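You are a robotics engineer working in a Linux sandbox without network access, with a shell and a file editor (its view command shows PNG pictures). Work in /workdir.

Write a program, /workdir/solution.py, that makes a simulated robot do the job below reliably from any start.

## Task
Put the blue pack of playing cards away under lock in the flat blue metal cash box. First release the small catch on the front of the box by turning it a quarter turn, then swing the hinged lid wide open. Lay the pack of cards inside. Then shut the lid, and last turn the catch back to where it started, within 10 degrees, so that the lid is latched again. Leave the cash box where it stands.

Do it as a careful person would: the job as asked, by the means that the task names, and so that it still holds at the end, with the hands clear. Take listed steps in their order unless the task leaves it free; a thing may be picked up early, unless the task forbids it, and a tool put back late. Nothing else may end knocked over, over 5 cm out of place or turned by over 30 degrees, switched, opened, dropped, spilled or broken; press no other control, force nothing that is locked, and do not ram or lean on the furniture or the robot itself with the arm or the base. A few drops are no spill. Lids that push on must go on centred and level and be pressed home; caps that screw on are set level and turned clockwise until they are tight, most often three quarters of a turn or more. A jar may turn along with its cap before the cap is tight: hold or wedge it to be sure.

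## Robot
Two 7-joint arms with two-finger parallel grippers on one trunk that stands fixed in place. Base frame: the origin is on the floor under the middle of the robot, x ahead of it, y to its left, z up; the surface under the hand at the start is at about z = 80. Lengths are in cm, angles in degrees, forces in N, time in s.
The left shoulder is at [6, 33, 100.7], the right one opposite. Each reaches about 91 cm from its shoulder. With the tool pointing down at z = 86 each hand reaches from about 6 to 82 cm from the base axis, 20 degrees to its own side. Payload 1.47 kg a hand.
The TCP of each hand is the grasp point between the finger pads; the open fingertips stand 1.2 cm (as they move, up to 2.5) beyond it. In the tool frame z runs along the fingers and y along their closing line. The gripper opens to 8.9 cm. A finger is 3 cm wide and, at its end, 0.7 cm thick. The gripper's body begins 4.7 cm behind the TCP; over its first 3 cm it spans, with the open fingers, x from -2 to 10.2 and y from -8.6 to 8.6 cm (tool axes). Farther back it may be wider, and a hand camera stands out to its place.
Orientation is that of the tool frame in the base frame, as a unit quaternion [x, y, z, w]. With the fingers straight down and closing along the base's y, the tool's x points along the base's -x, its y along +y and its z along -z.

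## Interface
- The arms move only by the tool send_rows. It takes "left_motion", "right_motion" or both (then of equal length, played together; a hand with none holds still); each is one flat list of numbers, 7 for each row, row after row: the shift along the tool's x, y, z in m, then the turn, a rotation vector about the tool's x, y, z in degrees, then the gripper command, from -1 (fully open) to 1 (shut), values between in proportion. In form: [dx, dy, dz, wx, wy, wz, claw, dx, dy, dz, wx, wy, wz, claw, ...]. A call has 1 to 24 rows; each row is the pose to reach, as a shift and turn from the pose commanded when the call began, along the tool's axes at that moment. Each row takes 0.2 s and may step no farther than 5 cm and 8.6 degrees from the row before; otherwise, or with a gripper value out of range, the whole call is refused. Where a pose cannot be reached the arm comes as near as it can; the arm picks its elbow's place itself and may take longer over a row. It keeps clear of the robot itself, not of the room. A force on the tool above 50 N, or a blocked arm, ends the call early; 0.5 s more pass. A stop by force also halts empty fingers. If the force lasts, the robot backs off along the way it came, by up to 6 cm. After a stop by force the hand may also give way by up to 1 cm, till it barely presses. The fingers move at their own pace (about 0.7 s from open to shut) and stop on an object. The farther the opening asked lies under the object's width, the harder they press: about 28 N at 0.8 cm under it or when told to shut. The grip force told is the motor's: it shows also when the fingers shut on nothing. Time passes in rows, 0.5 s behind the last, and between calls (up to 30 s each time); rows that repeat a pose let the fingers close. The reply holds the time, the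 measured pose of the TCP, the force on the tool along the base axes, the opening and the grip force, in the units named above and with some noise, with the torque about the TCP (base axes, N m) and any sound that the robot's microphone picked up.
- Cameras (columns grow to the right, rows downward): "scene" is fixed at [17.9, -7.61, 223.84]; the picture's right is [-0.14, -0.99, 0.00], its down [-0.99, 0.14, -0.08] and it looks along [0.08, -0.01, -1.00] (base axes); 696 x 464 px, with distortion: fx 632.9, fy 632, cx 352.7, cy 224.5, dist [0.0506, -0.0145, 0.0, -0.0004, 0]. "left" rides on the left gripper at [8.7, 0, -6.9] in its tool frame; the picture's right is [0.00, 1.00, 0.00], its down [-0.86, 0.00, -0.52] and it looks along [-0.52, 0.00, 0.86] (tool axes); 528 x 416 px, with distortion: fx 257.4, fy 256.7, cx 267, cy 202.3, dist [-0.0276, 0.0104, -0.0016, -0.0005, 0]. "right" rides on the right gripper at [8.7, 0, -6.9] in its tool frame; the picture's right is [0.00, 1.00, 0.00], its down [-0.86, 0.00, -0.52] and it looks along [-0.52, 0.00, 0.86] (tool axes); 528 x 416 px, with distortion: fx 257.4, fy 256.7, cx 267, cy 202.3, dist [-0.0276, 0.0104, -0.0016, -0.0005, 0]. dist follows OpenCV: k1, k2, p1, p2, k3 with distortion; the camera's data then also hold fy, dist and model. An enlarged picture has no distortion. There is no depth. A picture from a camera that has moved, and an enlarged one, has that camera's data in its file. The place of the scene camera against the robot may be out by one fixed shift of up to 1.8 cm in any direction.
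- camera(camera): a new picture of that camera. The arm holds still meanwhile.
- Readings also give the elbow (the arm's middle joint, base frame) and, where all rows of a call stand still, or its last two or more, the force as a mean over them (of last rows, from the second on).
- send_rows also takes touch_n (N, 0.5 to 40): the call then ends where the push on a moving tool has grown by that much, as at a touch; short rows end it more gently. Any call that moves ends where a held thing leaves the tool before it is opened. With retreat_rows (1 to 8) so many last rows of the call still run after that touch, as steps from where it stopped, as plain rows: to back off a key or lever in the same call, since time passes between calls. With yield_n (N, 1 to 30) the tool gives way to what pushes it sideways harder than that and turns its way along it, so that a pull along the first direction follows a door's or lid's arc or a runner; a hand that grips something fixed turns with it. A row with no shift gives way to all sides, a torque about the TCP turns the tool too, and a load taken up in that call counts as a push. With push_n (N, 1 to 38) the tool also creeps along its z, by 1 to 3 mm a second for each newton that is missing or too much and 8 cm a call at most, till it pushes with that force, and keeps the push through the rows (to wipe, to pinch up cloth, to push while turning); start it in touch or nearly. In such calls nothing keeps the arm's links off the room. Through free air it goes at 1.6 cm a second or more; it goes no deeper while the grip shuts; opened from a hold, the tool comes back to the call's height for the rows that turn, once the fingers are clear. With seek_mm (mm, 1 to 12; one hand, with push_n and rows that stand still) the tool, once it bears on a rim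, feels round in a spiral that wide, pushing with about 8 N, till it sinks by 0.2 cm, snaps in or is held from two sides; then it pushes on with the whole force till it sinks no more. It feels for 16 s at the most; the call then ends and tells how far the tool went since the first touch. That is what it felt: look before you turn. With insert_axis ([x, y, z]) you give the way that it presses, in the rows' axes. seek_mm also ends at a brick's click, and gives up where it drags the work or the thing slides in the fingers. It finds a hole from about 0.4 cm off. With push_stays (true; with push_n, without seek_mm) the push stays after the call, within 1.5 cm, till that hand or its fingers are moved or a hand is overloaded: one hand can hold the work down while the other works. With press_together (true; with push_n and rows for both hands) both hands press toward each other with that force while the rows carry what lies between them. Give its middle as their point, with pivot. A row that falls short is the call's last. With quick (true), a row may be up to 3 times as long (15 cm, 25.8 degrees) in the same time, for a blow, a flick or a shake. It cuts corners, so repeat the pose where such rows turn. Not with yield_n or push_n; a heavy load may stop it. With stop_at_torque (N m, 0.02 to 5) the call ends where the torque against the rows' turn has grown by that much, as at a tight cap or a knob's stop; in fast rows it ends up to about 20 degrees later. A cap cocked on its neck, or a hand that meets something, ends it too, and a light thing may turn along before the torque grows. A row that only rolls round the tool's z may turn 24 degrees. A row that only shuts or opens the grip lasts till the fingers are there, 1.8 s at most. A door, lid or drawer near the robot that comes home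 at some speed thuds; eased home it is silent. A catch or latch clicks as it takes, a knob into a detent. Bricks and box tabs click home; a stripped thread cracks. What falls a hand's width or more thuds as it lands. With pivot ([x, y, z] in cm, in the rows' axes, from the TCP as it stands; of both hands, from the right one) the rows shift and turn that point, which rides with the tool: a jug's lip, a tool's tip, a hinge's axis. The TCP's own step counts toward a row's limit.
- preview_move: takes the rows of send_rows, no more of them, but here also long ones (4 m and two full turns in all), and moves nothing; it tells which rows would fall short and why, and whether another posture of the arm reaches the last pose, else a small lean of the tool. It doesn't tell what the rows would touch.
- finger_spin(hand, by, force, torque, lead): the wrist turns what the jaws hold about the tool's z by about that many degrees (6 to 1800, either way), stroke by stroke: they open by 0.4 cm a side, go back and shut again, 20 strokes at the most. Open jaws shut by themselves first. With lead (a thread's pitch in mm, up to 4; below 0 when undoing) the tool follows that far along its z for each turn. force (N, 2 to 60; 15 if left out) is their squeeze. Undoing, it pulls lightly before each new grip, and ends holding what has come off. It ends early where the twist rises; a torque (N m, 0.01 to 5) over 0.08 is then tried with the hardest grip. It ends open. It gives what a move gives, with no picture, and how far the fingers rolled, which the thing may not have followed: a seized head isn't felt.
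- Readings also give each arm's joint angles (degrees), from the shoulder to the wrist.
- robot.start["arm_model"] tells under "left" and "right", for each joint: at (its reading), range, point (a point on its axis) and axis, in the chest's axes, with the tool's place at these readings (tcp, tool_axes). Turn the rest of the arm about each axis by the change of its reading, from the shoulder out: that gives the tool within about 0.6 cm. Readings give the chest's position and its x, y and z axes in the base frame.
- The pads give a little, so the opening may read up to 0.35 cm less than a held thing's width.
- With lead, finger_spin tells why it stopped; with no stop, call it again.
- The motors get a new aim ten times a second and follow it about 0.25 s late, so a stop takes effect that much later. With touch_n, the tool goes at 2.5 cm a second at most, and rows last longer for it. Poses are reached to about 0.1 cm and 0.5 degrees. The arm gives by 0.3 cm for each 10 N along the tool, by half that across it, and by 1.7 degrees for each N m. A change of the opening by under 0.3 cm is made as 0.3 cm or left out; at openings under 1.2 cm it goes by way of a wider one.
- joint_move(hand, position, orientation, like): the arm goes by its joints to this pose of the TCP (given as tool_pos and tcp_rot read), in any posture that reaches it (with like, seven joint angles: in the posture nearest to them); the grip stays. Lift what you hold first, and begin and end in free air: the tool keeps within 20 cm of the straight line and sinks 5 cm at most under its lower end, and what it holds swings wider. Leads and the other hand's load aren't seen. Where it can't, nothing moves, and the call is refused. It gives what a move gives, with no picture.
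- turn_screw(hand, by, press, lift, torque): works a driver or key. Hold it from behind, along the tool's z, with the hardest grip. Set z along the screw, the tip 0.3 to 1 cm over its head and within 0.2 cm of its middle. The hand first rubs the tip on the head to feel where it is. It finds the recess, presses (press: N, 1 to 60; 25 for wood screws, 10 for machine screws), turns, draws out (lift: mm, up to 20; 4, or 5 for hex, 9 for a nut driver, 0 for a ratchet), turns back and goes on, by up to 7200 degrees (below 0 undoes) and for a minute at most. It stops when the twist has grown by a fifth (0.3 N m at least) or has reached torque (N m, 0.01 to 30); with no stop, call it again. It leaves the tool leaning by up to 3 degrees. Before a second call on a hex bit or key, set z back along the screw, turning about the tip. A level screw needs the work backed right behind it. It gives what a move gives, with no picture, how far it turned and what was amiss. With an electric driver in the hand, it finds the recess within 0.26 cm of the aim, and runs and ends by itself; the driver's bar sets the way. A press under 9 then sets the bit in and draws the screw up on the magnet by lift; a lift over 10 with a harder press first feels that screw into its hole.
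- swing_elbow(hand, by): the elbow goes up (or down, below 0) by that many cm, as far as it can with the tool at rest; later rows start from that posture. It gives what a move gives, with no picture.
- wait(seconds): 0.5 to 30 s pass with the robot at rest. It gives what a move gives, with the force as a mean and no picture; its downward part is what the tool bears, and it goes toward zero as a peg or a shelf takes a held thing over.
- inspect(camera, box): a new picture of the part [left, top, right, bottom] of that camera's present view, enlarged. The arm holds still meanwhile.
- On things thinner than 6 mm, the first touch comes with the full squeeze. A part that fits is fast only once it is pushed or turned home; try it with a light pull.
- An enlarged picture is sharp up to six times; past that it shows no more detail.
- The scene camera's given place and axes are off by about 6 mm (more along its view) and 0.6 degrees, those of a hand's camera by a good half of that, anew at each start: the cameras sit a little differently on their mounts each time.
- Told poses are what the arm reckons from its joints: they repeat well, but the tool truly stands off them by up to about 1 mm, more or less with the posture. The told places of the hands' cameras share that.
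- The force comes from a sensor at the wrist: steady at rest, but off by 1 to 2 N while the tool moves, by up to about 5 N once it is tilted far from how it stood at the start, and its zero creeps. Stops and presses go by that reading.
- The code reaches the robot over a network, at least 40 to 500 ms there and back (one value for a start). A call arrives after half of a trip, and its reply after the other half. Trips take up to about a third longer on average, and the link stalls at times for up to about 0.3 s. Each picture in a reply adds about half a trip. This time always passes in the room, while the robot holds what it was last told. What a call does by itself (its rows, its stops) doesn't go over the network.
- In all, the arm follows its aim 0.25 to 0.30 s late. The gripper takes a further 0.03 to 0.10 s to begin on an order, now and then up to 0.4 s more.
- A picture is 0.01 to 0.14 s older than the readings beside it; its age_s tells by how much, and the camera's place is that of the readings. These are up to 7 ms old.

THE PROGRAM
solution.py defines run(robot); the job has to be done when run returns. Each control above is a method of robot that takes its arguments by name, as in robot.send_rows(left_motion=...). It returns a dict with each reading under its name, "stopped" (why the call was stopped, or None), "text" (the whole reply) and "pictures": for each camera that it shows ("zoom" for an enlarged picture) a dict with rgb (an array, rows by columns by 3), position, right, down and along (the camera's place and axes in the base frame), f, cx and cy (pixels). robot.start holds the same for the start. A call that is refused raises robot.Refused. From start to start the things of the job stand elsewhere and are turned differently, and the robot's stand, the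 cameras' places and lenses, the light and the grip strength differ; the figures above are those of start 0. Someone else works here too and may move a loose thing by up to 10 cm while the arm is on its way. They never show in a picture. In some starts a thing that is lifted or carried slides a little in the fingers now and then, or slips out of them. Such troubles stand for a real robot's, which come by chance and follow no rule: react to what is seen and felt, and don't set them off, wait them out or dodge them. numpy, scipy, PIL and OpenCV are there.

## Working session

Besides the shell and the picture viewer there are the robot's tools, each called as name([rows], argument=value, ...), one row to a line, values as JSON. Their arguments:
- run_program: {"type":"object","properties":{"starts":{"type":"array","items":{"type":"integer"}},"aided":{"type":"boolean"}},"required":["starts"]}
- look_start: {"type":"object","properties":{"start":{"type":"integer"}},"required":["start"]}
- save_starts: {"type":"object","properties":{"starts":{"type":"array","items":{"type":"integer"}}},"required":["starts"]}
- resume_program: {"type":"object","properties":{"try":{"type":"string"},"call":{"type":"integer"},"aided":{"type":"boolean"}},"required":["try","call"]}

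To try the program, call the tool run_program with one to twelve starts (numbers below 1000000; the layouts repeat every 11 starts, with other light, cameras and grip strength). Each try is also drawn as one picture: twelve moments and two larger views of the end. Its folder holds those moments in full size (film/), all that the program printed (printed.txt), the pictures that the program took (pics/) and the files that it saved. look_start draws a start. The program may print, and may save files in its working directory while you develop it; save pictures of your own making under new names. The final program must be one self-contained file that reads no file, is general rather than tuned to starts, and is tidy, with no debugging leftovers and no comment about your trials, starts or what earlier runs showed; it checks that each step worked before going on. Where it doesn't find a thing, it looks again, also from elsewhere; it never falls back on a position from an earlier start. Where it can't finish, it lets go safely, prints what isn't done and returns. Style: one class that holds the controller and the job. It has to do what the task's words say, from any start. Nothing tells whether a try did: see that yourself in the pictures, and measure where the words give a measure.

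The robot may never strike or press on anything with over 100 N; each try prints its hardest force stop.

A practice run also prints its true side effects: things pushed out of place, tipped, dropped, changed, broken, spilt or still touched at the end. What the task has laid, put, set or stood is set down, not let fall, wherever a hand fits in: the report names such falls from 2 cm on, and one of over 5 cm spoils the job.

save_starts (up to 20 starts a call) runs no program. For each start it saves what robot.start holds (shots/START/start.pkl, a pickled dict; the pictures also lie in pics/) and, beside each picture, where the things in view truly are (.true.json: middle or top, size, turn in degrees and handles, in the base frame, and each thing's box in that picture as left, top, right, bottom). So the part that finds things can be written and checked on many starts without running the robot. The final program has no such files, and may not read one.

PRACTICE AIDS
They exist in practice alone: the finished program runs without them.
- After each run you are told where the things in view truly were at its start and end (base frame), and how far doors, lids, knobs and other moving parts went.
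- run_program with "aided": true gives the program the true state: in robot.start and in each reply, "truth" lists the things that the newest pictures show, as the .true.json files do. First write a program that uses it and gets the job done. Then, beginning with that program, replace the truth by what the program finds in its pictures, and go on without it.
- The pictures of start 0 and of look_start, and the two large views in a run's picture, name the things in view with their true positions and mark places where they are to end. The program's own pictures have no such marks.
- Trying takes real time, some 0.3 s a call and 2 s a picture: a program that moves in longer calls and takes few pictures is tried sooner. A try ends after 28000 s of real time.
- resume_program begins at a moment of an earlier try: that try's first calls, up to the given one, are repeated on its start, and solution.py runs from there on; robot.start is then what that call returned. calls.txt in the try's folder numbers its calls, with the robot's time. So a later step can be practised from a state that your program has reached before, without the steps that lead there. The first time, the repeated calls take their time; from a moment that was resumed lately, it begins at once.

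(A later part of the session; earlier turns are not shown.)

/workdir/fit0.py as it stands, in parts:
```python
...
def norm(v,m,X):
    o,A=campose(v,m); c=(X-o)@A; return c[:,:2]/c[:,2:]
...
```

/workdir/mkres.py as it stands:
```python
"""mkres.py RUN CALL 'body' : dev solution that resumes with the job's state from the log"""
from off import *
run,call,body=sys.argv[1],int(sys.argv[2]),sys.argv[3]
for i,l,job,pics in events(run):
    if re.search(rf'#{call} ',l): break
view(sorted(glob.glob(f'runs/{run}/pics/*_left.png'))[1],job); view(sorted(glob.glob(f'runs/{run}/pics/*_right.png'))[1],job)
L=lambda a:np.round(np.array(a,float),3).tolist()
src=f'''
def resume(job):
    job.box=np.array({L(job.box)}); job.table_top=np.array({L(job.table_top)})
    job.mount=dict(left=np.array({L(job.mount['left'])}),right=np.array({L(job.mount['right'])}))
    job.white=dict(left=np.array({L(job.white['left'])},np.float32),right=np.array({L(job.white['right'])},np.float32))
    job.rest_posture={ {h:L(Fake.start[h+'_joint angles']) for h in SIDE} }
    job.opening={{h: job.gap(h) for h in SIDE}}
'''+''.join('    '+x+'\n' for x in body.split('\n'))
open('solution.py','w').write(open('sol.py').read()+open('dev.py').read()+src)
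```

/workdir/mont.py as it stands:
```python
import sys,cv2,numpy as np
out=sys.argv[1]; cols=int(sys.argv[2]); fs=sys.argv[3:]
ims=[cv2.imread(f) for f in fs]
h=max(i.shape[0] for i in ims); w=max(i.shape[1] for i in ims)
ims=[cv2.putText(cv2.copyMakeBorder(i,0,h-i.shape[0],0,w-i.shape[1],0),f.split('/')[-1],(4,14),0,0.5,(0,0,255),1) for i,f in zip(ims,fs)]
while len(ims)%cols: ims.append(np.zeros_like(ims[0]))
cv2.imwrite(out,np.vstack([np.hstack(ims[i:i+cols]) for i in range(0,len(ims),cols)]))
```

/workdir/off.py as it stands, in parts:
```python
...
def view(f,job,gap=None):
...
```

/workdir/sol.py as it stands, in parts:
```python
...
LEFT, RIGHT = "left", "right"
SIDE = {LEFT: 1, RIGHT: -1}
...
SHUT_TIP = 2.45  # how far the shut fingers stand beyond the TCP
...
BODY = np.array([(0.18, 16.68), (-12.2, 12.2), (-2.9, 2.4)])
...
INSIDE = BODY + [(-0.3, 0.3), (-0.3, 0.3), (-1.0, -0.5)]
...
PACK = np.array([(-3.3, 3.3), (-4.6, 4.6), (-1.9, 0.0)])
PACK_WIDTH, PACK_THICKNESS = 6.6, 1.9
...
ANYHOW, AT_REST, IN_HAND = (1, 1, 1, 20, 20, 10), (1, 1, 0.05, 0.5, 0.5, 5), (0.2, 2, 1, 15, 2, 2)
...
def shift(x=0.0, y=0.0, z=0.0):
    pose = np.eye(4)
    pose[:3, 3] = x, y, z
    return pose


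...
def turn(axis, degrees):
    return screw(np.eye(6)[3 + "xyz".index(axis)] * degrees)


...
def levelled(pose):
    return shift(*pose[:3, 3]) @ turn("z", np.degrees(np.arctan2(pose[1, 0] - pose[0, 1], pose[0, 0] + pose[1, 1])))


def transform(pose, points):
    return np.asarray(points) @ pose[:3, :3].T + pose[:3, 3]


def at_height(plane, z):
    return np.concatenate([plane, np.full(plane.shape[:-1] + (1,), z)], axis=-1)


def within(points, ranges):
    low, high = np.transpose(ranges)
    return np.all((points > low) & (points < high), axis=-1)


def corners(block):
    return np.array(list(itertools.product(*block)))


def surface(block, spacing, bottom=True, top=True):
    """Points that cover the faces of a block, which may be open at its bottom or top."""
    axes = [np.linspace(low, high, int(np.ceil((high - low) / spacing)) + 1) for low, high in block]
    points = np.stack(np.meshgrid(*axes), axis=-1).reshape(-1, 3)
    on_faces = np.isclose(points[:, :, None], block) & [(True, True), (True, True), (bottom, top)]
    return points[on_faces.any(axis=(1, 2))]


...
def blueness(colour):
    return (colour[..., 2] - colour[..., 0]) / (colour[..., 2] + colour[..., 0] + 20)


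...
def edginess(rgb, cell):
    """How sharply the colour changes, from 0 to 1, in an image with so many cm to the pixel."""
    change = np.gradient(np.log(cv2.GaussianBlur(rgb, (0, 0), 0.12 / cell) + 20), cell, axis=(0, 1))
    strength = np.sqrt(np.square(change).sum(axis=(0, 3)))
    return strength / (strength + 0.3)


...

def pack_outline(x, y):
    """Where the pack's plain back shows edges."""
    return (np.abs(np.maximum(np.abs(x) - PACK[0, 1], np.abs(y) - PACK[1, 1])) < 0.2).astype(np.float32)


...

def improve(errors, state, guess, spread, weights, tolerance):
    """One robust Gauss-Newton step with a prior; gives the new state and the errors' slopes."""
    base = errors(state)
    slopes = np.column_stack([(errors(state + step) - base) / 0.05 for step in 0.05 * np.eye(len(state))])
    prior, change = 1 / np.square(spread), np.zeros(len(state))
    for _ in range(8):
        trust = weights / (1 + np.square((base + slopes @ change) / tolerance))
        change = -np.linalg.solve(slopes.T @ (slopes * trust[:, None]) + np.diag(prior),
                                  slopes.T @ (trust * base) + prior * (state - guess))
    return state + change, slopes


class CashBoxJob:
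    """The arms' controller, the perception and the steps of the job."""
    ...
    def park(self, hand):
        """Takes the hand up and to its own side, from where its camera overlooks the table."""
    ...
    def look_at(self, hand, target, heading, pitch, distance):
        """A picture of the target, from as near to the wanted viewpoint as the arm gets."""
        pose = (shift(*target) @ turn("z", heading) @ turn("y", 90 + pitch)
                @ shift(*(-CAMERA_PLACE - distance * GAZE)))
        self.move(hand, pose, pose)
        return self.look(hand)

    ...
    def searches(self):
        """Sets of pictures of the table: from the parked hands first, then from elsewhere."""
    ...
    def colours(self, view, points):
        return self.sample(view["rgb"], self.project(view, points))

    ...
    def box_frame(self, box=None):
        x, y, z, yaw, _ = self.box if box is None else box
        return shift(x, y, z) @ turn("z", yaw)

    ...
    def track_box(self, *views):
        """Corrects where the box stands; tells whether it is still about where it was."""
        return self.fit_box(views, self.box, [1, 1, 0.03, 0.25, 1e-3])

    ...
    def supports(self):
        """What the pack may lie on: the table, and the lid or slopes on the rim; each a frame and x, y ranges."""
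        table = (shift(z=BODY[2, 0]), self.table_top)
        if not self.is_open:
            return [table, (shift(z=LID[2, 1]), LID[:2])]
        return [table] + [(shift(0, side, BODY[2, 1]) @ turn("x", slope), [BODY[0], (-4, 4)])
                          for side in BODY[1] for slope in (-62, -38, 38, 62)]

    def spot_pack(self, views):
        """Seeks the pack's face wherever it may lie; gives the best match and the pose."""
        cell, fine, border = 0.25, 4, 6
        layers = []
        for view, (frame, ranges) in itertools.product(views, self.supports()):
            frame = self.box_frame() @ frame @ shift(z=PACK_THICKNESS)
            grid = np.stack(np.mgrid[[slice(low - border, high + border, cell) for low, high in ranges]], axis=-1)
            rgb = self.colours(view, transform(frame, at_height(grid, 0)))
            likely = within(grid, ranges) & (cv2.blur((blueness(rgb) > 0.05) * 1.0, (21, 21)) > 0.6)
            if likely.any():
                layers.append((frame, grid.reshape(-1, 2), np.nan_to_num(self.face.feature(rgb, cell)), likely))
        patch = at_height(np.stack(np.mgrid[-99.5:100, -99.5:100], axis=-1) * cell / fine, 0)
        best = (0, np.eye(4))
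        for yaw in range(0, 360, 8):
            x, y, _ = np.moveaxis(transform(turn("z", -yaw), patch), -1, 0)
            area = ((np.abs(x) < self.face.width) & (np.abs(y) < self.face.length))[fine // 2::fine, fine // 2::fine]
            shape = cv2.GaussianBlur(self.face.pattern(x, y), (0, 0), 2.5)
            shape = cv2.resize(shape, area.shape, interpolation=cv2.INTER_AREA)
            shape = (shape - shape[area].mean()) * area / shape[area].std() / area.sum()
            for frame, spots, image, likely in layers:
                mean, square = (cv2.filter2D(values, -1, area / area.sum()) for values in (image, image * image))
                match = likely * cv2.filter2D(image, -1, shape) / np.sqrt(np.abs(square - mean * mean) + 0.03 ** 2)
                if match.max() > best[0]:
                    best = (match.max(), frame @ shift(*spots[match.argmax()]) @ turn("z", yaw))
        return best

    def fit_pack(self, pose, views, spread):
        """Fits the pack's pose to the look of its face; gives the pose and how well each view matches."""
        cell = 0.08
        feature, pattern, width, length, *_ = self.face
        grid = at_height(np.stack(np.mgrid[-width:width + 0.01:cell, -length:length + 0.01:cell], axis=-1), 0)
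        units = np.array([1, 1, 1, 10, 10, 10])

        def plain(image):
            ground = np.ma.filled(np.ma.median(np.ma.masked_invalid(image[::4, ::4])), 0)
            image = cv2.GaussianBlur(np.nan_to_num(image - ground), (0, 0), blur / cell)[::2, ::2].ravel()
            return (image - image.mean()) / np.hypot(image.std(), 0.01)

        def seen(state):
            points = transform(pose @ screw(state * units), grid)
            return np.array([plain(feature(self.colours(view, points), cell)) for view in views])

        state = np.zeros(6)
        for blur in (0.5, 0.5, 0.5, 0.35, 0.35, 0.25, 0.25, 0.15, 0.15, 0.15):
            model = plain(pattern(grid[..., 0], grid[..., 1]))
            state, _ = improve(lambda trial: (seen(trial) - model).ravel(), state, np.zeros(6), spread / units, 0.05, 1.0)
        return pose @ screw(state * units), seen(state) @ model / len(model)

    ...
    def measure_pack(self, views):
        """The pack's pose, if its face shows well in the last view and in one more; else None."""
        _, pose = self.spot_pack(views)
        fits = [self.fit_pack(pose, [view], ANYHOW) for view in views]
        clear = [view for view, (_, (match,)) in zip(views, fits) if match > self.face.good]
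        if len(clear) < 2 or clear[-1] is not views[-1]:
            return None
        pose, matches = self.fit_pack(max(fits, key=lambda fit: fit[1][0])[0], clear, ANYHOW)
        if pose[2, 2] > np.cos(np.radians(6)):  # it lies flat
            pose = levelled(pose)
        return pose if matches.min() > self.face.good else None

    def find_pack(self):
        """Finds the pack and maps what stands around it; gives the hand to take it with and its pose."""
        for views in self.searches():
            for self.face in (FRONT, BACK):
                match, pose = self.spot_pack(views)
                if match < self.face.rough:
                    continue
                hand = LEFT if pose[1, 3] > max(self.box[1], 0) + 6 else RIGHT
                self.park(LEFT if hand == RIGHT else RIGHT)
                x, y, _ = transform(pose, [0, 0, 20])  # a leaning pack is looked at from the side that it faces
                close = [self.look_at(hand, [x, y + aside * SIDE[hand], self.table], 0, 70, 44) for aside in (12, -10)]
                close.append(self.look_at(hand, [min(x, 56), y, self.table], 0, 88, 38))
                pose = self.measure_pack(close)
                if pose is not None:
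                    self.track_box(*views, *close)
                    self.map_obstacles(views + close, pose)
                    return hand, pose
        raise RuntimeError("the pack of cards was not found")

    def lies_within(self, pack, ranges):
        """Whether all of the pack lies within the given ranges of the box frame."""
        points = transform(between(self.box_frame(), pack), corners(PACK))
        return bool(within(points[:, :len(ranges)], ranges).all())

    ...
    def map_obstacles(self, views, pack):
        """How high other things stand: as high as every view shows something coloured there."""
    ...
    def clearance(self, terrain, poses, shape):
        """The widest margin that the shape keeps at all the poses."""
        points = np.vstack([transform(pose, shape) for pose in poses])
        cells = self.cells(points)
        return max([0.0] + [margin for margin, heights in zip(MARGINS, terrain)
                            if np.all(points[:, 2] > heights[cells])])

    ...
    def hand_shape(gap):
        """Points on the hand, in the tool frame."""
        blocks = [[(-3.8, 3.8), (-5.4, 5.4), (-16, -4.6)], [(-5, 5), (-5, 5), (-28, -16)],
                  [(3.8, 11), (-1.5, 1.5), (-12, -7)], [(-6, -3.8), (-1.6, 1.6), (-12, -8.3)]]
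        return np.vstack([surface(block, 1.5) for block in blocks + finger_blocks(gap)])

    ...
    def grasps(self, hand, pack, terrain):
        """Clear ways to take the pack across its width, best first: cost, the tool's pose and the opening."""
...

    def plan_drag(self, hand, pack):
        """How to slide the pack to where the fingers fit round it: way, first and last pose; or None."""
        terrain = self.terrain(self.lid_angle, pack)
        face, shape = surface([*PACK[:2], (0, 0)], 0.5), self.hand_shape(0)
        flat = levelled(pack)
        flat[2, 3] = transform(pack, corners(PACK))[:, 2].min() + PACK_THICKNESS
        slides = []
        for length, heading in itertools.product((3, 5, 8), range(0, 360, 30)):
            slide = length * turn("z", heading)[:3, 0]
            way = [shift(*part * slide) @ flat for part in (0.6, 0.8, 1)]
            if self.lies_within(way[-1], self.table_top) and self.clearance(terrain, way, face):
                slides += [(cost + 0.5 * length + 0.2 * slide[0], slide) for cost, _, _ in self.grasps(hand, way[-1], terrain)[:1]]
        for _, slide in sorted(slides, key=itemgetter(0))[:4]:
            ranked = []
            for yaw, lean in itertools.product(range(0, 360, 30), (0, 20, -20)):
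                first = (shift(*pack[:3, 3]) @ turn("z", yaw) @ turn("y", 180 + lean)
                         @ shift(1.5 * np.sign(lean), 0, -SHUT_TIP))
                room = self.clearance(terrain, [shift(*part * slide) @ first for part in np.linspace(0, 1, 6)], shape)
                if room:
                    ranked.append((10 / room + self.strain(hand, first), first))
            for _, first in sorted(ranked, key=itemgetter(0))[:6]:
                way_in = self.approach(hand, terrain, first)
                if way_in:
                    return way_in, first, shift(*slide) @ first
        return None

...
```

resume_program(try="018_start17", call=89, aided=true)

```text
start 17: the program ran to its end; ended at 821 s after 406 calls; force stops 0; side effects: none; picture: runs/025_start17/film.png
truly, at the start (base frame, cm): cash box catch middle [41.5, -6.0, 83.3], turned to 0.0 degrees (shut 0.0, open 90.0); cash box lid middle [49.6, -6.2, 87.5], turned to -0.0 degrees (shut 0.0, open 105.0); pack of cards middle [49.9, -27.5, 80.9], turned -137.0 degrees; cash box middle [50.3, -6.2, 82.6], turned -90.0 degrees
truly, at the end (base frame, cm): cash box catch middle [41.5, -5.9, 82.8], turned to 90.0 degrees (shut 0.0, open 90.0); cash box lid middle [63.1, -6.2, 93.4], turned to 105.0 degrees (shut 0.0, open 105.0); pack of cards middle [47.6, -24.2, 83.3], turned -1.0 degrees; cash box top [50.0, -6.2, 80.4], turned -90.0 degrees; ball of jute twine middle [57.0, 37.0, 83.7], turned 90.0 degrees; cash box middle [50.3, -6.2, 82.6], turned -90.0 degrees
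truly, parts that move: cash box catch turns from 0 (shut) to 90 (open) degrees: 0 at the start, 0 to 90 on the way, 90 at the end; cash box lid turns from 0 (shut) to 105 (open) degrees: -0 at the start, -0 to 105 on the way, 105 at the end; right stock cupboard door turns from 0 (shut) to 108 (open) degrees: 0 at the start, 0 to 0 on the way, 0 at the end
drop 4 -170 -> [ 8.55 -7.14 -1.58] -176.0 0 call 68 recovered in 44 [50.0, -6.2, 81.3] -90.0
drop -1.2 -170 -> [  9.87 -14.14   1.52] -180.0 57 call 140 recovered in 48 [49.8, -6.1, 81.3] -90.0
drop -2 -150 -> [ 10.88 -15.13   1.04] -180.0 45 call 216 recovered in 47 [50.1, -6.2, 81.3] -105.0
drop -0.3 -110 -> [ 8.42 -0.06 -1.56] -104.0 0 call 291 recovered in 44 [50.1, -6.2, 81.3] -90.0
drop -2 -100 -> [  6.1  -17.97   0.44] -1.0 90 call 363 ' in globals(): resume(job)
                              ~~~~~~^^^^^
  File "solution.py", line 1169, in resume
    job.stow_pack(); P=_truth.get('pack of cards'); print('recovered in',_calls[0]-n,P['centre'],P['yaw'])
    ~~~~~~~~~~~~~^^
  File "solution.py", line 871, in stow_pack
    hand, pack = self.find_pack()
                 ~~~~~~~~~~~~~~^^
  File "solution.py", line 1128, in g
    try: r = f(self, *a, **k)
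             ~^^^^^^^^^^^^^^^
  File "solution.py", line 630, in find_pack
    raise RuntimeError("the pack of cards was not found")
RuntimeError: the pack of cards was not found
```

```bash
cd /workdir && python mkres.py 018_start17 89 "CASES=[(9,-175,10),(7,-160,6.5),(0.3,-80,8.6),(-0.5,-140,8.6),(-2.5,-180,8.6),(2,-100,6),(3,-120,10.5),(-1,-60,7),(2,-40,9),(-3,-130,8)]
$(cat body1.txt)" && python -c "import ast;ast.parse(open('solution.py').read())"
```

```text
(no output)
```

resume_program(try="018_start17", call=89, aided=true)

```text
start 17: the program ran to its end; ended at 1122 s after 567 calls; force stops 0; side effects: card deck was dropped, not set down; pack of cards was let fall 6 cm into its place; picture: runs/026_start17/film.png
truly, at the start (base frame, cm): cash box catch middle [41.5, -6.0, 83.3], turned to 0.0 degrees (shut 0.0, open 90.0); cash box lid middle [49.6, -6.2, 87.5], turned to -0.0 degrees (shut 0.0, open 105.0); pack of cards middle [49.9, -27.5, 80.9], turned -137.0 degrees; cash box middle [50.3, -6.2, 82.6], turned -90.0 degrees
truly, at the end (base frame, cm): cash box catch middle [41.5, -5.9, 82.8], turned to 90.0 degrees (shut 0.0, open 90.0); cash box lid middle [63.1, -6.2, 93.4], turned to 105.0 degrees (shut 0.0, open 105.0); pack of cards middle [48.1, -14.1, 83.7], turned -3.0 degrees; cash box top [50.0, -6.2, 80.4], turned -90.0 degrees; ball of jute twine middle [57.0, 37.0, 83.7], turned 90.0 degrees; cash box middle [50.3, -6.2, 82.6], turned -90.0 degrees
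truly, parts that move: cash box catch turns from 0 (shut) to 90 (open) degrees: 0 at the start, 0 to 90 on the way, 90 at the end; cash box lid turns from 0 (shut) to 105 (open) degrees: -0 at the start, -0 to 105 on the way, 105 at the end; right stock cupboard door turns from 0 (shut) to 108 (open) degrees: 0 at the start, 0 to 0 on the way, 0 at the end
drop 9 -175 -> [ 9.93 -3.02 -1.58] -176.0 0 call 68 recovered in 65 [50.0, -6.1, 81.3] -90.0
drop 7 -160 -> [ 6.84 -4.95 -1.57] -160.0 0 call 161 recovered in 45 [50.0, -6.2, 81.3] -90.0
drop 0.3 -80 -> [ 7.73 -5.14 -1.56] 92.0 180 call 234 recovered in 65 [50.1, -6.2, 81.3] 90.0
drop -0.5 -140 -> [  9.14 -14.04   2.04] -159.0 130 call 329 recovered in 50 [50.0, -5.9, 81.3] -106.0
drop -2.5 -180 -> [ 10.16 -15.63   0.94] -180.0 138 call 407 recovered in 98 [49.9, -6.1, 81.3] -105.0
drop 2 -100 -> [ 6.53 -7.87  0.85] -3.0 90 call 533 ' in globals(): resume(job)
                              ~~~~~~^^^^^
  File "solution.py", line 1169, in resume
    job.stow_pack(); P=_truth.get('pack of cards'); print('recovered in',_calls[0]-n,P['centre'],P['yaw'])
    ~~~~~~~~~~~~~^^
  File "solution.py", line 871, in stow_pack
    hand, pack = self.find_pack()
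                 ~~~~~~~~~~~~~~^^
  File "solution.py", line 1128, in g
    try: r = f(self, *a, **k)
             ~^^^^^^^^^^^^^^^
  File "solution.py", line 630, in find_pack
    raise RuntimeError("the pack of cards was not found")
RuntimeError: the pack of cards was not found
```

```bash
cd /workdir && grep -l "carry False" runs/01[3-9]_*/log.txt | while read f; do echo "== $f"; grep -n -B9 "carry False" $f | grep -v "camera\|fit_pack\|\* check" | sed -E 's/ q \[[^]]*\]//; s/ +/ /g' | cut -c1-200 | tail -7; grep -A30 "carry False" $f | grep -m1 "fit_box" | cut -c1-60; grep -A60 "carry False" $f | grep -m1 "= find_pack" | cut -c1-150; done
```

```text
(no output)
```

```bash
cd /workdir && ls runs/026_start17/pics/*.png | tail -16 | tr '\n' ' '; python mont.py m.png 3 $(ls runs/026_start17/pics/*.png | tail -13 | head -6) $(ls runs/025_start17/pics/*.png | tail -13 | head -6); tail -60 runs/026_start17/log.txt | grep "spot_pack\|camera" | cut -c1-100
```

```text
runs/026_start17/pics/671_right.png runs/026_start17/pics/674_right.png runs/026_start17/pics/681_right.png runs/026_start17/pics/685_left.png runs/026_start17/pics/686_right.png runs/026_start17/pics/688_right.png runs/026_start17/pics/690_right.png runs/026_start17/pics/692_right.png runs/026_start17/pics/694_right.png runs/026_start17/pics/696_right.png runs/026_start17/pics/699_right.png runs/026_start17/pics/701_right.png runs/026_start17/pics/706_left.png runs/026_start17/pics/708_left.png runs/026_start17/pics/710_left.png runs/026_start17/pics/712_left.png   #547 camera {'camera': 'right'}
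  = spot_pack [0.45,<[ 61.33 -12.28  81.85] yaw -0.2 tilt 0.0>] (1.3s) 
  = spot_pack [0.58,<[52.6  -7.5  81.85] yaw -32.2 tilt 0.0>] (1.3s) 
  #549 camera {'camera': 'right'}
  = spot_pack [0.53,<[67.17  9.44 81.85] yaw -40.2 tilt 0.0>] (1.2s) 
  = spot_pack [0.60,<[ 80.   -30.36  81.85] yaw -88.2 tilt 0.0>] (1.2s) 
  #551 camera {'camera': 'right'}
  = spot_pack [0.49,<[ 49.5  -15.49  85.37] yaw -49.7 tilt 38.0>] (1.4s) 
  = spot_pack [0.63,<[ 72.51 -28.08  81.85] yaw 95.8 tilt 0.0>] (1.4s) 
  #553 camera {'camera': 'right'}
  = spot_pack [0.54,<[ 49.74 -15.69  85.52] yaw -67.8 tilt 38.0>] (1.2s) 
  = spot_pack [0.62,<[ 81.51 -28.62  81.85] yaw -88.2 tilt 0.0>] (1.2s) 
  #558 camera {'camera': 'left'}
  = spot_pack [0.43,<[ 61.31 -15.78  81.85] yaw -0.2 tilt 0.0>] (1.2s) 
  = spot_pack [0.59,<[52.6  -7.25 81.85] yaw -32.2 tilt 0.0>] (1.2s) 
  #560 camera {'camera': 'left'}
  = spot_pack [0.43,<[ 60.55 -19.53  81.85] yaw -0.2 tilt 0.0>] (1.3s) 
  = spot_pack [0.62,<[ 48.25 -15.11  83.06] yaw 102.4 tilt 62.0>] (1.2s) 
  #562 camera {'camera': 'left'}
  = spot_pack [0.42,<[61.62 -2.28 81.85] yaw -0.2 tilt 0.0>] (0.9s) 
  = spot_pack [0.56,<[47.38  0.02 81.85] yaw -88.2 tilt 0.0>] (0.9s) 
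  #564 camera {'camera': 'left'}
  = spot_pack [0.37,<[61.37 -1.28 81.85] yaw -0.2 tilt 0.0>] (0.9s) 
  = spot_pack [0.38,<[66.6  -6.55 81.85] yaw 47.8 tilt 0.0>] (0.9s) 
```

View /workdir/m.png

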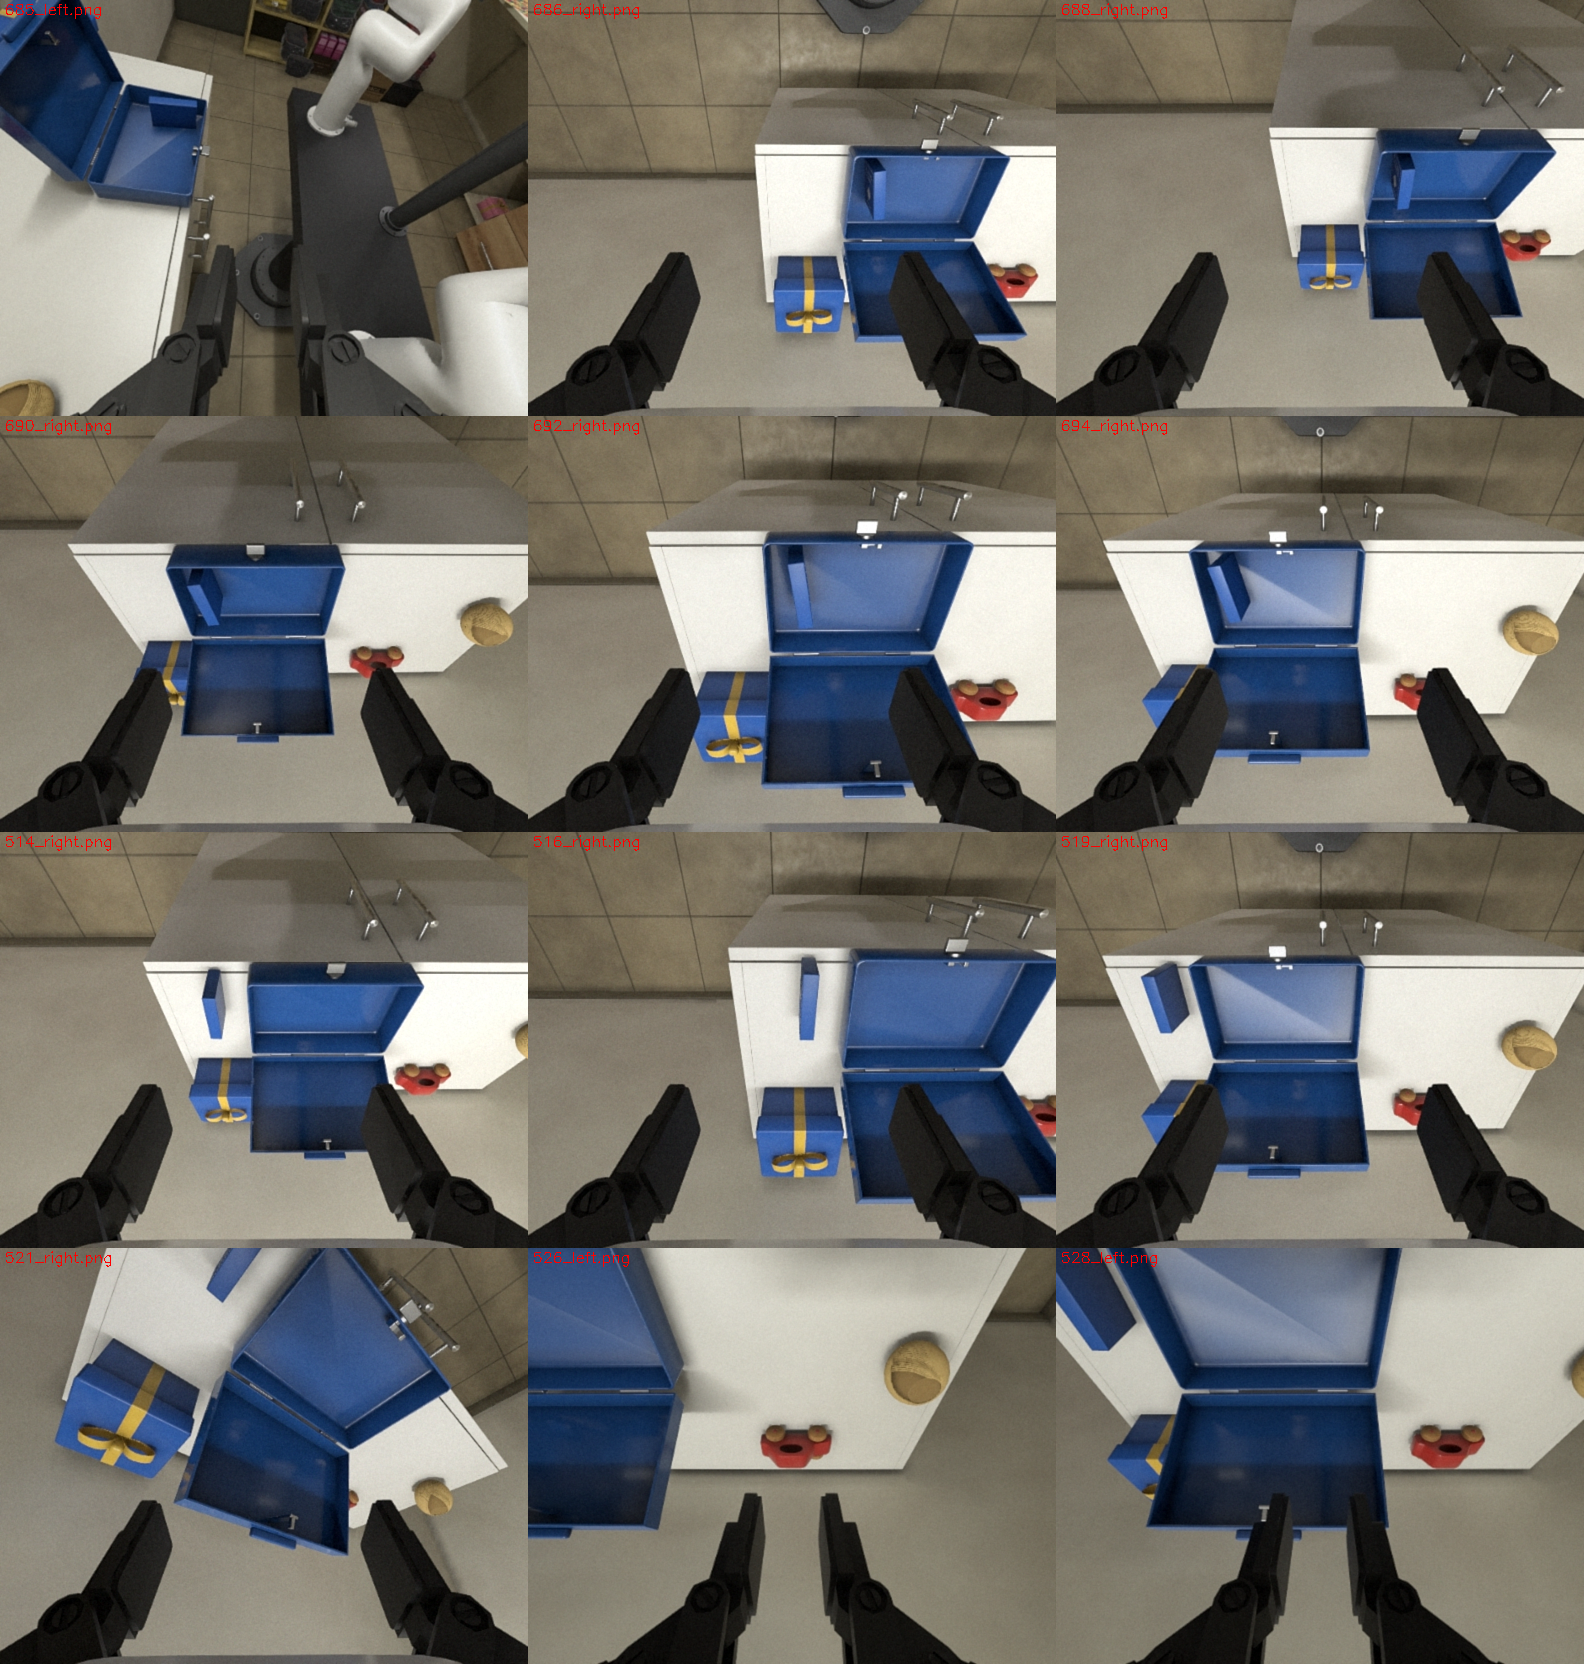

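```bash
cd /workdir && cp sol.py sol_v4.py && cat > ed13.py <<'EOF'
s=open('sol.py').read()
def rep(a,b):
    global s
    assert s.count(a)==1,(s.count(a),a)
    s=s.replace(a,b)
a=s.index('def pack_outline(x, y):'); b=s.index('def improve(')
s=s[:a]+'''def plain_side(width, length):
    """The pattern of edges that a plain side with these half extents shows."""
    return lambda x, y: (np.abs(np.maximum(np.abs(x) - width, np.abs(y) - length)) < 0.2).astype(np.float32)


# A face of the pack: the pack's pose under it, what to look at in a picture, the pattern and its half
# extents; then the matches that are worth a closer look, that prove a find and that do in the hand's shade.
Face = namedtuple("Face", "pack feature pattern width length rough good shaded")
FRONT = Face(np.eye(4), whiteness, pack_print, 3.12, 4.42, 0.55, 0.7, 0.65)
BACK = Face(np.eye(4), edginess, plain_side(3.3, 4.6), 3.6, 4.9, 0.74, 0.8, 0.42)
SPINE = Face(shift(0.95, 0, -3.3) @ turn("y", 90), edginess, plain_side(0.95, 4.6), 1.4, 5.8, 0.6, 0.7, 0.42)


'''+s[b:]
rep('''        cell, fine, border = 0.25, 4, 6
''','''        cell, fine, border = 0.25, 4, 6
        height = np.ptp(transform(self.face.pack, corners(PACK))[:, 2])
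''')
rep('''frame = self.box_frame() @ frame @ shift(z=PACK_THICKNESS)''','''frame = self.box_frame() @ frame @ shift(z=height)''')
rep('''            likely = within(grid, ranges) & (cv2.blur((blueness(rgb) > 0.05) * 1.0, (21, 21)) > 0.6)
''','''            blue = ndimage.uniform_filter((blueness(rgb) > 0.05) * 1.0, round(1.6 * self.face.width / cell))
            likely = within(grid, ranges) & (blue > 0.6)
''')
rep('''        if not self.is_open:
            return [table, (shift''','''        if self.face is SPINE:
            return [table]
        if not self.is_open:
            return [table, (shift''')
rep('''        feature, pattern, width, length, *_ = self.face''','''        _, feature, pattern, width, length, *_ = self.face''')
open('sol.py','w').write(s)
EOF
python ed13.py && cat > t13.py <<'EOF'
from off import *
import time
job=CashBoxJob(Fake)
job.box=np.array([41.6, -6.23, 82.88, -0.2, 104.82]); job.table_top=np.array([[0.0, 41.1], [-28.0, 50.5]])
job.mount=dict(left=np.array([0.14, -0.5, 0.52, 0.01, -0.1, -0.04]),right=np.array([-0.06, -0.02, -0.13, -0.14, 0.39, 0.05]))
job.white=dict(left=np.array([195.0, 193.0, 179.0],np.float32),right=np.array([171.0, 165.0, 150.0],np.float32))
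job.face=SPINE
for run,n,true in (('026',13,(48.1,-14.1,87)),('025',13,(47.6,-24.2,86.6))):
  for f in sorted(glob.glob(f'runs/{run}_start17/pics/*.png'))[-n:]:
    v=view(f,job)
    t=time.time(); m,p=job.spot_pack([v]); q,(mm,)=job.fit_pack(p,[v],ANYHOW); r,(mt,)=job.fit_pack(shift(*true)@turn('z',88),[v],ANYHOW)
    print(f[-13:],round(m,2),p[:3,3],'fit',round(mm,2),q[:3,3],round(np.degrees(np.arccos(q[2,2]))),'| true',round(mt,2),r[:3,3],round(np.degrees(np.arccos(r[2,2]))),round(time.time()-t,1))
EOF
python t13.py
```

```text
/685_left.png 0.72 [ 48.07 -14.5   86.58] fit 0.81 [ 48.   -14.31  86.76] 12 | true 0.81 [ 47.81 -13.14  87.84] 11 0.6
686_right.png 0.51 [ 49.57 -13.76  86.58] fit 0.58 [ 49.87 -13.72  86.17] 10 | true 0.59 [ 48.1  -14.34  87.23] 12 0.6
688_right.png 0.67 [ 48.57 -14.    86.58] fit 0.72 [ 48.36 -14.1   86.66] 9 | true 0.72 [ 47.62 -14.43  87.34] 6 0.6
690_right.png 0.77 [ 48.57 -14.25  86.58] fit 0.8 [ 48.05 -14.16  86.97] 12 | true 0.79 [ 47.74 -14.08  87.24] 11 0.6
692_right.png 0.61 [ 58.82 -14.04  86.58] fit 0.64 [ 58.64 -13.95  86.85] 5 | true 0.63 [ 47.94 -14.2   87.57] 8 0.6
694_right.png 0.62 [ 48.32 -14.25  86.58] fit 0.64 [ 48.25 -14.53  86.22] 16 | true 0.6 [ 48.48 -13.79  87.68] 36 0.6
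696_right.png 0.58 [ 59.32 -14.29  86.58] fit 0.66 [ 59.63 -13.85  85.95] 15 | true 0.56 [ 47.95 -14.14  86.44] 21 0.6
699_right.png 0.59 [ 44.55 -19.99  86.58] fit 0.62 [ 44.27 -20.52  87.3 ] 13 | true 0.53 [ 48.08 -14.39  87.25] 11 0.6
701_right.png 0.55 [ 48.32 -13.75  86.58] fit 0.5 [ 47.87 -14.41  87.23] 10 | true 0.2 [ 48.16 -13.8   86.8 ] 4 0.6
/706_left.png 0.62 [ 48.32 -14.25  86.58] fit 0.63 [ 48.15 -14.57  86.28] 15 | true 0.67 [ 48.9  -13.53  88.1 ] 29 0.6
/708_left.png 0.69 [ 48.32 -14.75  86.58] fit 0.77 [ 47.91 -13.92  87.17] 8 | true 0.76 [ 47.84 -12.97  87.79] 9 0.6
/710_left.png 0.5 [58.88  1.21 86.58] fit 0.61 [58.74  1.62 86.76] 5 | true 0.0 [ 48.1 -14.1  87. ] 0 0.6
/712_left.png 0.64 [62.39  4.45 86.58] fit 0.63 [61.38  5.43 87.35] 5 | true 0.0 [ 48.1 -14.1  87. ] 0 0.6
514_right.png 0.73 [ 47.54 -24.    86.58] fit 0.77 [ 47.03 -24.09  86.96] 2 | true 0.77 [ 47.16 -24.13  86.83] 2 0.6
516_right.png 0.73 [ 47.54 -24.25  86.58] fit 0.76 [ 47.39 -24.3   86.82] 2 | true 0.76 [ 47.37 -24.31  86.86] 2 0.6
519_right.png 0.75 [ 47.54 -24.    86.58] fit 0.78 [ 47.7  -24.49  86.1 ] 2 | true 0.78 [ 47.75 -24.58  85.97] 1 0.6
521_right.png 0.59 [ 59.32 -14.29  86.58] fit 0.64 [ 59.69 -13.9   85.87] 12 | true 0.57 [ 47.75 -24.3   87.19] 13 0.6
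/526_left.png 0.6 [59.1  -5.79 86.58] fit 0.64 [58.56 -5.34 87.08] 18 | true 0.0 [ 47.6 -24.2  86.6] 0 0.6
/528_left.png 0.55 [59.13  1.71 86.58] fit 0.63 [59.11  1.5  86.49] 13 | true 0.63 [ 47.19 -22.94  87.97] 9 0.6
/530_left.png 0.64 [59.13  1.71 86.58] fit 0.65 [59.29  1.72 86.36] 7 | true 0.0 [ 47.6 -24.2  86.6] 0 0.6
532_right.png 0.78 [ 47.54 -24.25  86.58] fit 0.79 [ 47.17 -24.52  87.15] 3 | true 0.79 [ 47.19 -24.51  87.11] 4 0.6
534_right.png 0.6 [ 47.79 -24.25  86.58] fit 0.77 [ 47.9  -24.34  86.68] 10 | true 0.78 [ 47.6  -24.34  86.73] 5 0.6
/539_left.png 0.72 [ 47.54 -24.    86.58] fit 0.78 [ 47.57 -24.31  86.44] 2 | true 0.78 [ 47.69 -24.5   86.17] 1 0.6
/542_left.png 0.66 [62.64  4.45 86.58] fit 0.66 [62.57  4.28 86.6 ] 4 | true 0.68 [ 47.45 -23.12  87.17] 5 0.6
/544_left.png 0.53 [58.88  1.21 86.58] fit 0.61 [58.61  1.55 86.86] 4 | true 0.0 [ 47.6 -24.2  86.6] 0 0.6
/546_left.png 0.63 [62.39  4.45 86.58] fit 0.64 [61.54  5.19 86.99] 6 | true 0.0 [ 47.6 -24.2  86.6] 0 0.6
```

```bash
cd /workdir && cat > t14.py <<'EOF'
from off import *
import time
job=CashBoxJob(Fake)
job.box=np.array([41.6, -6.23, 82.88, -0.2, 104.82]); job.table_top=np.array([[0.0, 41.1], [-28.0, 50.5]])
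job.mount=dict(left=np.array([0.14, -0.5, 0.52, 0.01, -0.1, -0.04]),right=np.array([-0.06, -0.02, -0.13, -0.14, 0.39, 0.05]))
job.white=dict(left=np.array([195.0, 193.0, 179.0],np.float32),right=np.array([171.0, 165.0, 150.0],np.float32))
def joint(views,W,L,hh=6.75):
    cell=0.25; fine=4; ranges=job.table_top
    frame=job.box_frame()@shift(z=BODY[2,0]+hh)
    grid=np.stack(np.mgrid[[slice(l-6,h+6,cell) for l,h in ranges]],axis=-1)
    rgbs=[job.colours(v,transform(frame,at_height(grid,0))) for v in views]
    image=np.nan_to_num(np.nanmean([edginess(r,cell) for r in rgbs],axis=0))
    blue=ndimage.uniform_filter((np.nanmin([blueness(r) for r in rgbs],axis=0)>0.05)*1.0,9)>0.6
    patch=at_height(np.stack(np.mgrid[-99.5:100,-99.5:100],axis=-1)*cell/fine,0); tot=np.zeros(image.shape)
    for yaw in range(0,180,4):
        x,y,_=np.moveaxis(transform(turn('z',-yaw),patch),-1,0)
        area=((np.abs(x)<W)&(np.abs(y)<L))[2::4,2::4]
        shape=cv2.resize(cv2.GaussianBlur(plain_side(.95,4.6)(x,y),(0,0),2.5),area.shape,interpolation=cv2.INTER_AREA)
        shape=(shape-shape[area].mean())*area/shape[area].std()/area.sum()
        mean,sq=(cv2.filter2D(v,-1,area/area.sum()) for v in (image,image*image))
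        tot=np.maximum(tot,blue*within(grid,ranges)*cv2.filter2D(image,-1,shape)/np.sqrt(np.abs(sq-mean*mean)+.03**2))
    out=[]
    for k in range(3):
        i=tot.argmax(); p=transform(frame,at_height(grid.reshape(-1,2)[i],0)); out.append(f'{tot.max():.2f} {p[:2]}'); tot[np.linalg.norm(grid-grid.reshape(-1,2)[i],axis=-1)<6]=0
    return out
F=lambda r,ns:[view(glob.glob(f'runs/{r}_start17/pics/{n}_*.png')[0],job) for n in ns]
print([f[-13:-4] for f in sorted(glob.glob('runs/025_start17/pics/*.png'))[-22:]])
for r,ns in (('026',(685,686)),('026',(688,690,692)),('026',(694,696,699,701)),('026',(685,686,688,690,692)),('025',(514,516,519)),('025',(519,521,532,534)),('023',(199,201,203)),('023',(196,197))):
    vs=F(r,ns)
    for W,L in ((1.4,5.8),(1.8,5.6)): print(r,ns,W,joint(vs,W,L))
EOF
python t14.py
```

```text
['484_right', '486_right', '493_right', '495_right', '498_right', '505_right', '/509_left', '510_right', '512_right', '514_right', '516_right', '519_right', '521_right', '/526_left', '/528_left', '/530_left', '532_right', '534_right', '/539_left', '/542_left', '/544_left', '/546_left']
026 (685, 686) 1.4 ['0.65 [63.39  4.19]', '0.65 [ 48.32 -14.  ]', '0.60 [59.35 -6.04]']
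026 (685, 686) 1.8 ['0.63 [63.39  4.19]', '0.58 [ 48.07 -14.25]', '0.52 [54.6  -5.28]']
026 (688, 690, 692) 1.4 ['0.70 [ 48.32 -14.  ]', '0.52 [54.62  0.47]', '0.52 [54.6  -7.03]']
026 (688, 690, 692) 1.8 ['0.65 [ 48.32 -14.  ]', '0.52 [57.87 -0.04]', '0.48 [77.66  9.64]']
026 (694, 696, 699, 701) 1.4 ['0.56 [ 48.32 -14.  ]', '0.56 [56.11 -4.78]', '0.56 [73.96 24.16]']
026 (694, 696, 699, 701) 1.8 ['0.55 [75.46 26.4 ]', '0.53 [ 48.32 -14.  ]', '0.47 [59.09 -8.29]']
026 (685, 686, 688, 690, 692) 1.4 ['0.70 [ 48.32 -14.  ]', '0.59 [54.6  -7.28]', '0.55 [54.62  0.47]']
026 (685, 686, 688, 690, 692) 1.8 ['0.64 [ 48.32 -14.  ]', '0.49 [66.63  1.93]', '0.48 [77.66  9.64]']
025 (514, 516, 519) 1.4 ['0.79 [ 47.54 -24.  ]', '0.49 [74.19 18.91]', '0.45 [ 76.06 -18.35]']
025 (514, 516, 519) 1.8 ['0.82 [ 47.54 -24.  ]', '0.47 [74.44 19.16]', '0.38 [54.87  0.22]']
025 (519, 521, 532, 534) 1.4 ['0.73 [ 47.54 -24.  ]', '0.57 [ 56.08 -13.03]', '0.56 [56.12 -0.03]']
025 (519, 521, 532, 534) 1.8 ['0.72 [ 47.54 -24.  ]', '0.51 [75.46 26.4 ]', '0.48 [59.09 -8.04]']
023 (199, 201, 203) 1.4 ['0.49 [55.63  1.22]', '0.48 [ 55.83 -12.78]', '0.47 [55.6  -5.78]']
023 (199, 201, 203) 1.8 ['0.41 [58.38  1.46]', '0.40 [ 69.26 -32.08]', '0.38 [ 65.55 -21.56]']
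023 (196, 197) 1.4 ['0.64 [63.64  3.94]', '0.59 [59.35 -6.04]', '0.57 [ 81.56 -18.37]']
023 (196, 197) 1.8 ['0.63 [63.64  3.94]', '0.53 [54.6  -7.28]', '0.44 [70.17 13.92]']
```

```bash
cd /workdir && cat > ed14.py <<'EOF'
s=open('sol.py').read()
def rep(a,b):
    global s
    assert s.count(a)==1,(s.count(a),a)
    s=s.replace(a,b)
rep('''plain_side(0.95, 4.6), 1.4, 5.8, 0.6, 0.7, 0.42)''','''plain_side(0.95, 4.6), 1.4, 5.8, 0.6, 0.62, 0.42)''')
rep('''        if pose[2, 2] > np.cos(np.radians(6)):  # it lies flat
            pose = levelled(pose)
        return pose if matches.min() > self.face.good else None
''','''        if self.face is SPINE or pose[2, 2] > np.cos(np.radians(6)):
            pose = levelled(pose)
        return pose @ self.face.pack if matches.min() > self.face.good else None
''')
a=s.index('    def find_pack(self):'); b=s.index('    def lies_within(')
s=s[:a]+'''    def find_pack(self):
        """Finds the pack and maps what stands around it; gives the hand to take it with and its pose."""
        tries = ((views, face) for faces in ((FRONT, BACK), (SPINE,)) for views in self.searches() for face in faces)
        for views, self.face in tries:
            match, pose = self.spot_pack(views)
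            if match < self.face.rough:
                continue
            hand = LEFT if pose[1, 3] > max(self.box[1], 0) + 6 else RIGHT
            self.park(LEFT if hand == RIGHT else RIGHT)
            x, y, _ = transform(pose, [0, 0, 20])  # a leaning pack is looked at from the side that it faces
            close = [self.look_at(hand, [x, y + aside * SIDE[hand], self.table], 0, 70, 44) for aside in (12, -10)]
            close.append(self.look_at(hand, [min(x, 56), y, self.table], 0, 88, 38))
            pose = self.measure_pack(close)
            if pose is not None:
                self.track_box(*views, *close)
                self.map_obstacles(views + close, pose)
                return hand, pose
        raise RuntimeError("the pack of cards was not found")

'''+s[b:]
a=s.index('    def plan_drag('); b=s.index('                room = self.clearance(terrain, [shift(*part * slide) @ first')
s=s[:a]+'''    def plan_drag(self, hand, pack):
        """How to slide or tip the pack to where the fingers fit round it: way, first and last pose; or None."""
        terrain = self.terrain(self.lid_angle, pack)
        face, shape = surface([*PACK[:2], (0, 0)], 0.5), self.hand_shape(0)
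        middle = transform(pack, PACK.mean(axis=1))
        top = middle + [0, 0, 0.5 / np.max(np.abs(pack[2, :3]) / np.ptp(PACK, axis=1))]
        flat = levelled(pack)
        flat[:3, 3] = *middle[:2], transform(pack, corners(PACK))[:, 2].min() + PACK_THICKNESS
        slides = []
        for length, heading in itertools.product((3, 5, 8), range(0, 360, 30)):
            slide = length * turn("z", heading)[:3, 0]
            way = [shift(*part * slide) @ flat for part in (0.6, 0.8, 1)]
            if self.lies_within(way[-1], self.table_top) and self.clearance(terrain, way, face):
                askew = abs(np.cross(pack[:3, 2], slide / length)[2])  # from the way that a leaning pack would fall
                slides += [(cost + 0.5 * length + 0.2 * slide[0] + 20 * askew, slide)
                           for cost, _, _ in self.grasps(hand, way[-1], terrain)[:1]]
        for _, slide in sorted(slides, key=itemgetter(0))[:4]:
            ranked = []
            for yaw, lean in itertools.product(range(0, 360, 30), (0, 20, -20)):
                first = shift(*top) @ turn("z", yaw) @ turn("y", 180 + lean) @ shift(1.5 * np.sign(lean), 0, -SHUT_TIP)
'''+s[b:]
open('sol.py','w').write(s)
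EOF
python ed14.py && cat > t15.py <<'EOF'
from off import *
job=CashBoxJob(Fake)
job.box=np.array([41.66, -6.29, 82.9, 0.01, 105.]); job.table_top=np.array([[0.0, 41.1], [-28.0, 50.5]])
job.approach=lambda *a: [np.eye(4)]
for u,v,yaw in ((6.5,-7.9,88),(6.1,-18,89),(8,-10.5,90),(8,-14,90),(8,-22,80),(8,-5,60),(10,-16,110),(8,-3,10)):
    p=job.box_frame()@shift(u,v,BODY[2,0]+6.6+0.3*(v>-12))@turn('z',yaw)@SPINE.pack
    g=job.grasps(RIGHT,p,job.terrain(105,p)); d=job.plan_drag(RIGHT,p)
    print(u,v,yaw,len(g),job.lies_within(p,INSIDE),d and (transform(np.linalg.inv(job.box_frame()),d[1][:3,3]),(d[2]-d[1])[:3,3],d[1][:3,1]))
EOF
python t15.py; python t12.py | tail -1
```

```text
6.5 -7.9 88 0 False (array([ 6.5 , -7.9 ,  6.45]), array([2.5 , 4.33, 0.  ]), array([0., 1., 0.]))
6.1 -18 89 0 False (array([  6.1 , -18.  ,   6.15]), array([ 0., -5.,  0.]), array([0., 1., 0.]))
8 -10.5 90 0 False (array([  8.  , -10.5 ,   6.45]), array([0., 8., 0.]), array([0., 1., 0.]))
8 -14 90 0 False (array([  8.  , -14.  ,   6.15]), array([ 0., -8.,  0.]), array([0., 1., 0.]))
8 -22 80 0 False (array([  8.  , -22.  ,   6.15]), array([-2.6, -1.5,  0. ]), array([0., 1., 0.]))
8 -5 60 0 False (array([ 8.  , -5.  ,  6.45]), array([1.5, 2.6, 0. ]), array([0., 1., 0.]))
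10 -16 110 0 False (array([ 10.  , -16.  ,   6.15]), array([ 4.  , -6.93,  0.  ]), array([0., 1., 0.]))
8 -3 10 0 False (array([ 8.  , -3.  ,  6.45]), array([ 0., -3.,  0.]), array([0., 1., 0.]))
{'G': 22, 'D': 18, '-': 0}
```

```bash
cd /workdir && python mkres.py 018_start17 89 "CASES=[(2,-100,6),(-2,-100,8.6),(2,-95,8),(-1.8,-90,8),(3,-120,10.5),(-1,-60,7),(2,-40,9),(-3,-130,8),(2.2,-88,9),(-2.2,-95,10)]
$(cat body1.txt)" && python -c "import ast;ast.parse(open('solution.py').read())"
```

```text
(no output)
```

resume_program(try="018_start17", call=89, aided=true)

```text
start 17: the program ran to its end; ended at 2369 s after 1256 calls; force stops 0; side effects: pack of cards was let fall 5 cm into its place; picture: runs/027_start17/film.png
truly, at the start (base frame, cm): cash box catch middle [41.5, -6.0, 83.3], turned to 0.0 degrees (shut 0.0, open 90.0); cash box lid middle [49.6, -6.2, 87.5], turned to -0.0 degrees (shut 0.0, open 105.0); pack of cards middle [49.9, -27.5, 80.9], turned -137.0 degrees; cash box middle [50.3, -6.2, 82.6], turned -90.0 degrees
truly, at the end (base frame, cm): cash box catch middle [41.5, -5.9, 82.8], turned to 90.0 degrees (shut 0.0, open 90.0); cash box lid middle [63.1, -6.2, 93.4], turned to 105.0 degrees (shut 0.0, open 105.0); pack of cards middle [50.0, -6.2, 81.3], turned -90.0 degrees; cash box top [50.0, -6.2, 80.4], turned -90.0 degrees; cash box middle [50.3, -6.2, 82.6], turned -90.0 degrees; ball of jute twine middle [57.0, 37.0, 83.7], turned 90.0 degrees; box lid middle [74.0, -25.0, 89.7], turned 90.0 degrees; gift box middle [74.0, -25.0, 84.8], turned 90.0 degrees
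truly, parts that move: cash box catch turns from 0 (shut) to 90 (open) degrees: 0 at the start, 0 to 90 on the way, 90 at the end; cash box lid turns from 0 (shut) to 105 (open) degrees: -0 at the start, -0 to 105 on the way, 105 at the end; right stock cupboard door turns from 0 (shut) to 108 (open) degrees: 0 at the start, 0 to 0 on the way, 0 at the end
drop 2 -100 -> [ 8.05 -6.94  0.83] -2.0 90 call 68 recovered in 115 [50.1, -6.2, 81.3] 90.0
drop -2 -100 -> [  6.8  -16.75   0.44] 178.0 90 call 211 recovered in 100 [49.9, -6.3, 81.3] -90.0
drop 2 -95 -> [ 8.31 -3.85 -1.56] 79.0 180 call 339 recovered in 44 [50.1, -6.2, 81.3] 90.0
drop -1.8 -90 -> [  7.77 -20.64  -1.97] -92.0 0 call 411 recovered in 44 [50.1, -6.2, 81.3] -89.0
drop 3 -120 -> [ 9.33 -3.72 -1.56] -103.0 0 call 483 recovered in 44 [50.1, -6.2, 81.3] -90.0
drop -1 -60 -> [  9.79 -15.31   0.44] 93.0 90 call 555 recovered in 118 [49.7, -6.2, 81.3] 90.0
drop 2 -40 -> [ 8.94 -8.04  1.13] -33.0 150 call 701 recovered in 315 [50.4, -9.3, 81.3] -75.0
drop -3 -130 -> [  7.12 -20.32  -1.95] -75.0 0 call 1046 recovered in 44 [50.0, -6.1, 81.3] -90.0
drop 2.2 -88 -> [ 8.4  -3.15 -1.56] 91.0 180 call 1118 recovered in 44 [50.0, -6.2, 81.3] 90.0
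drop -2.2 -95 -> [ 10.06 -20.94  -1.97] -109.0 0 call 1212 recovered in 44 [50.0, -6.2, 81.3] -90.0
```

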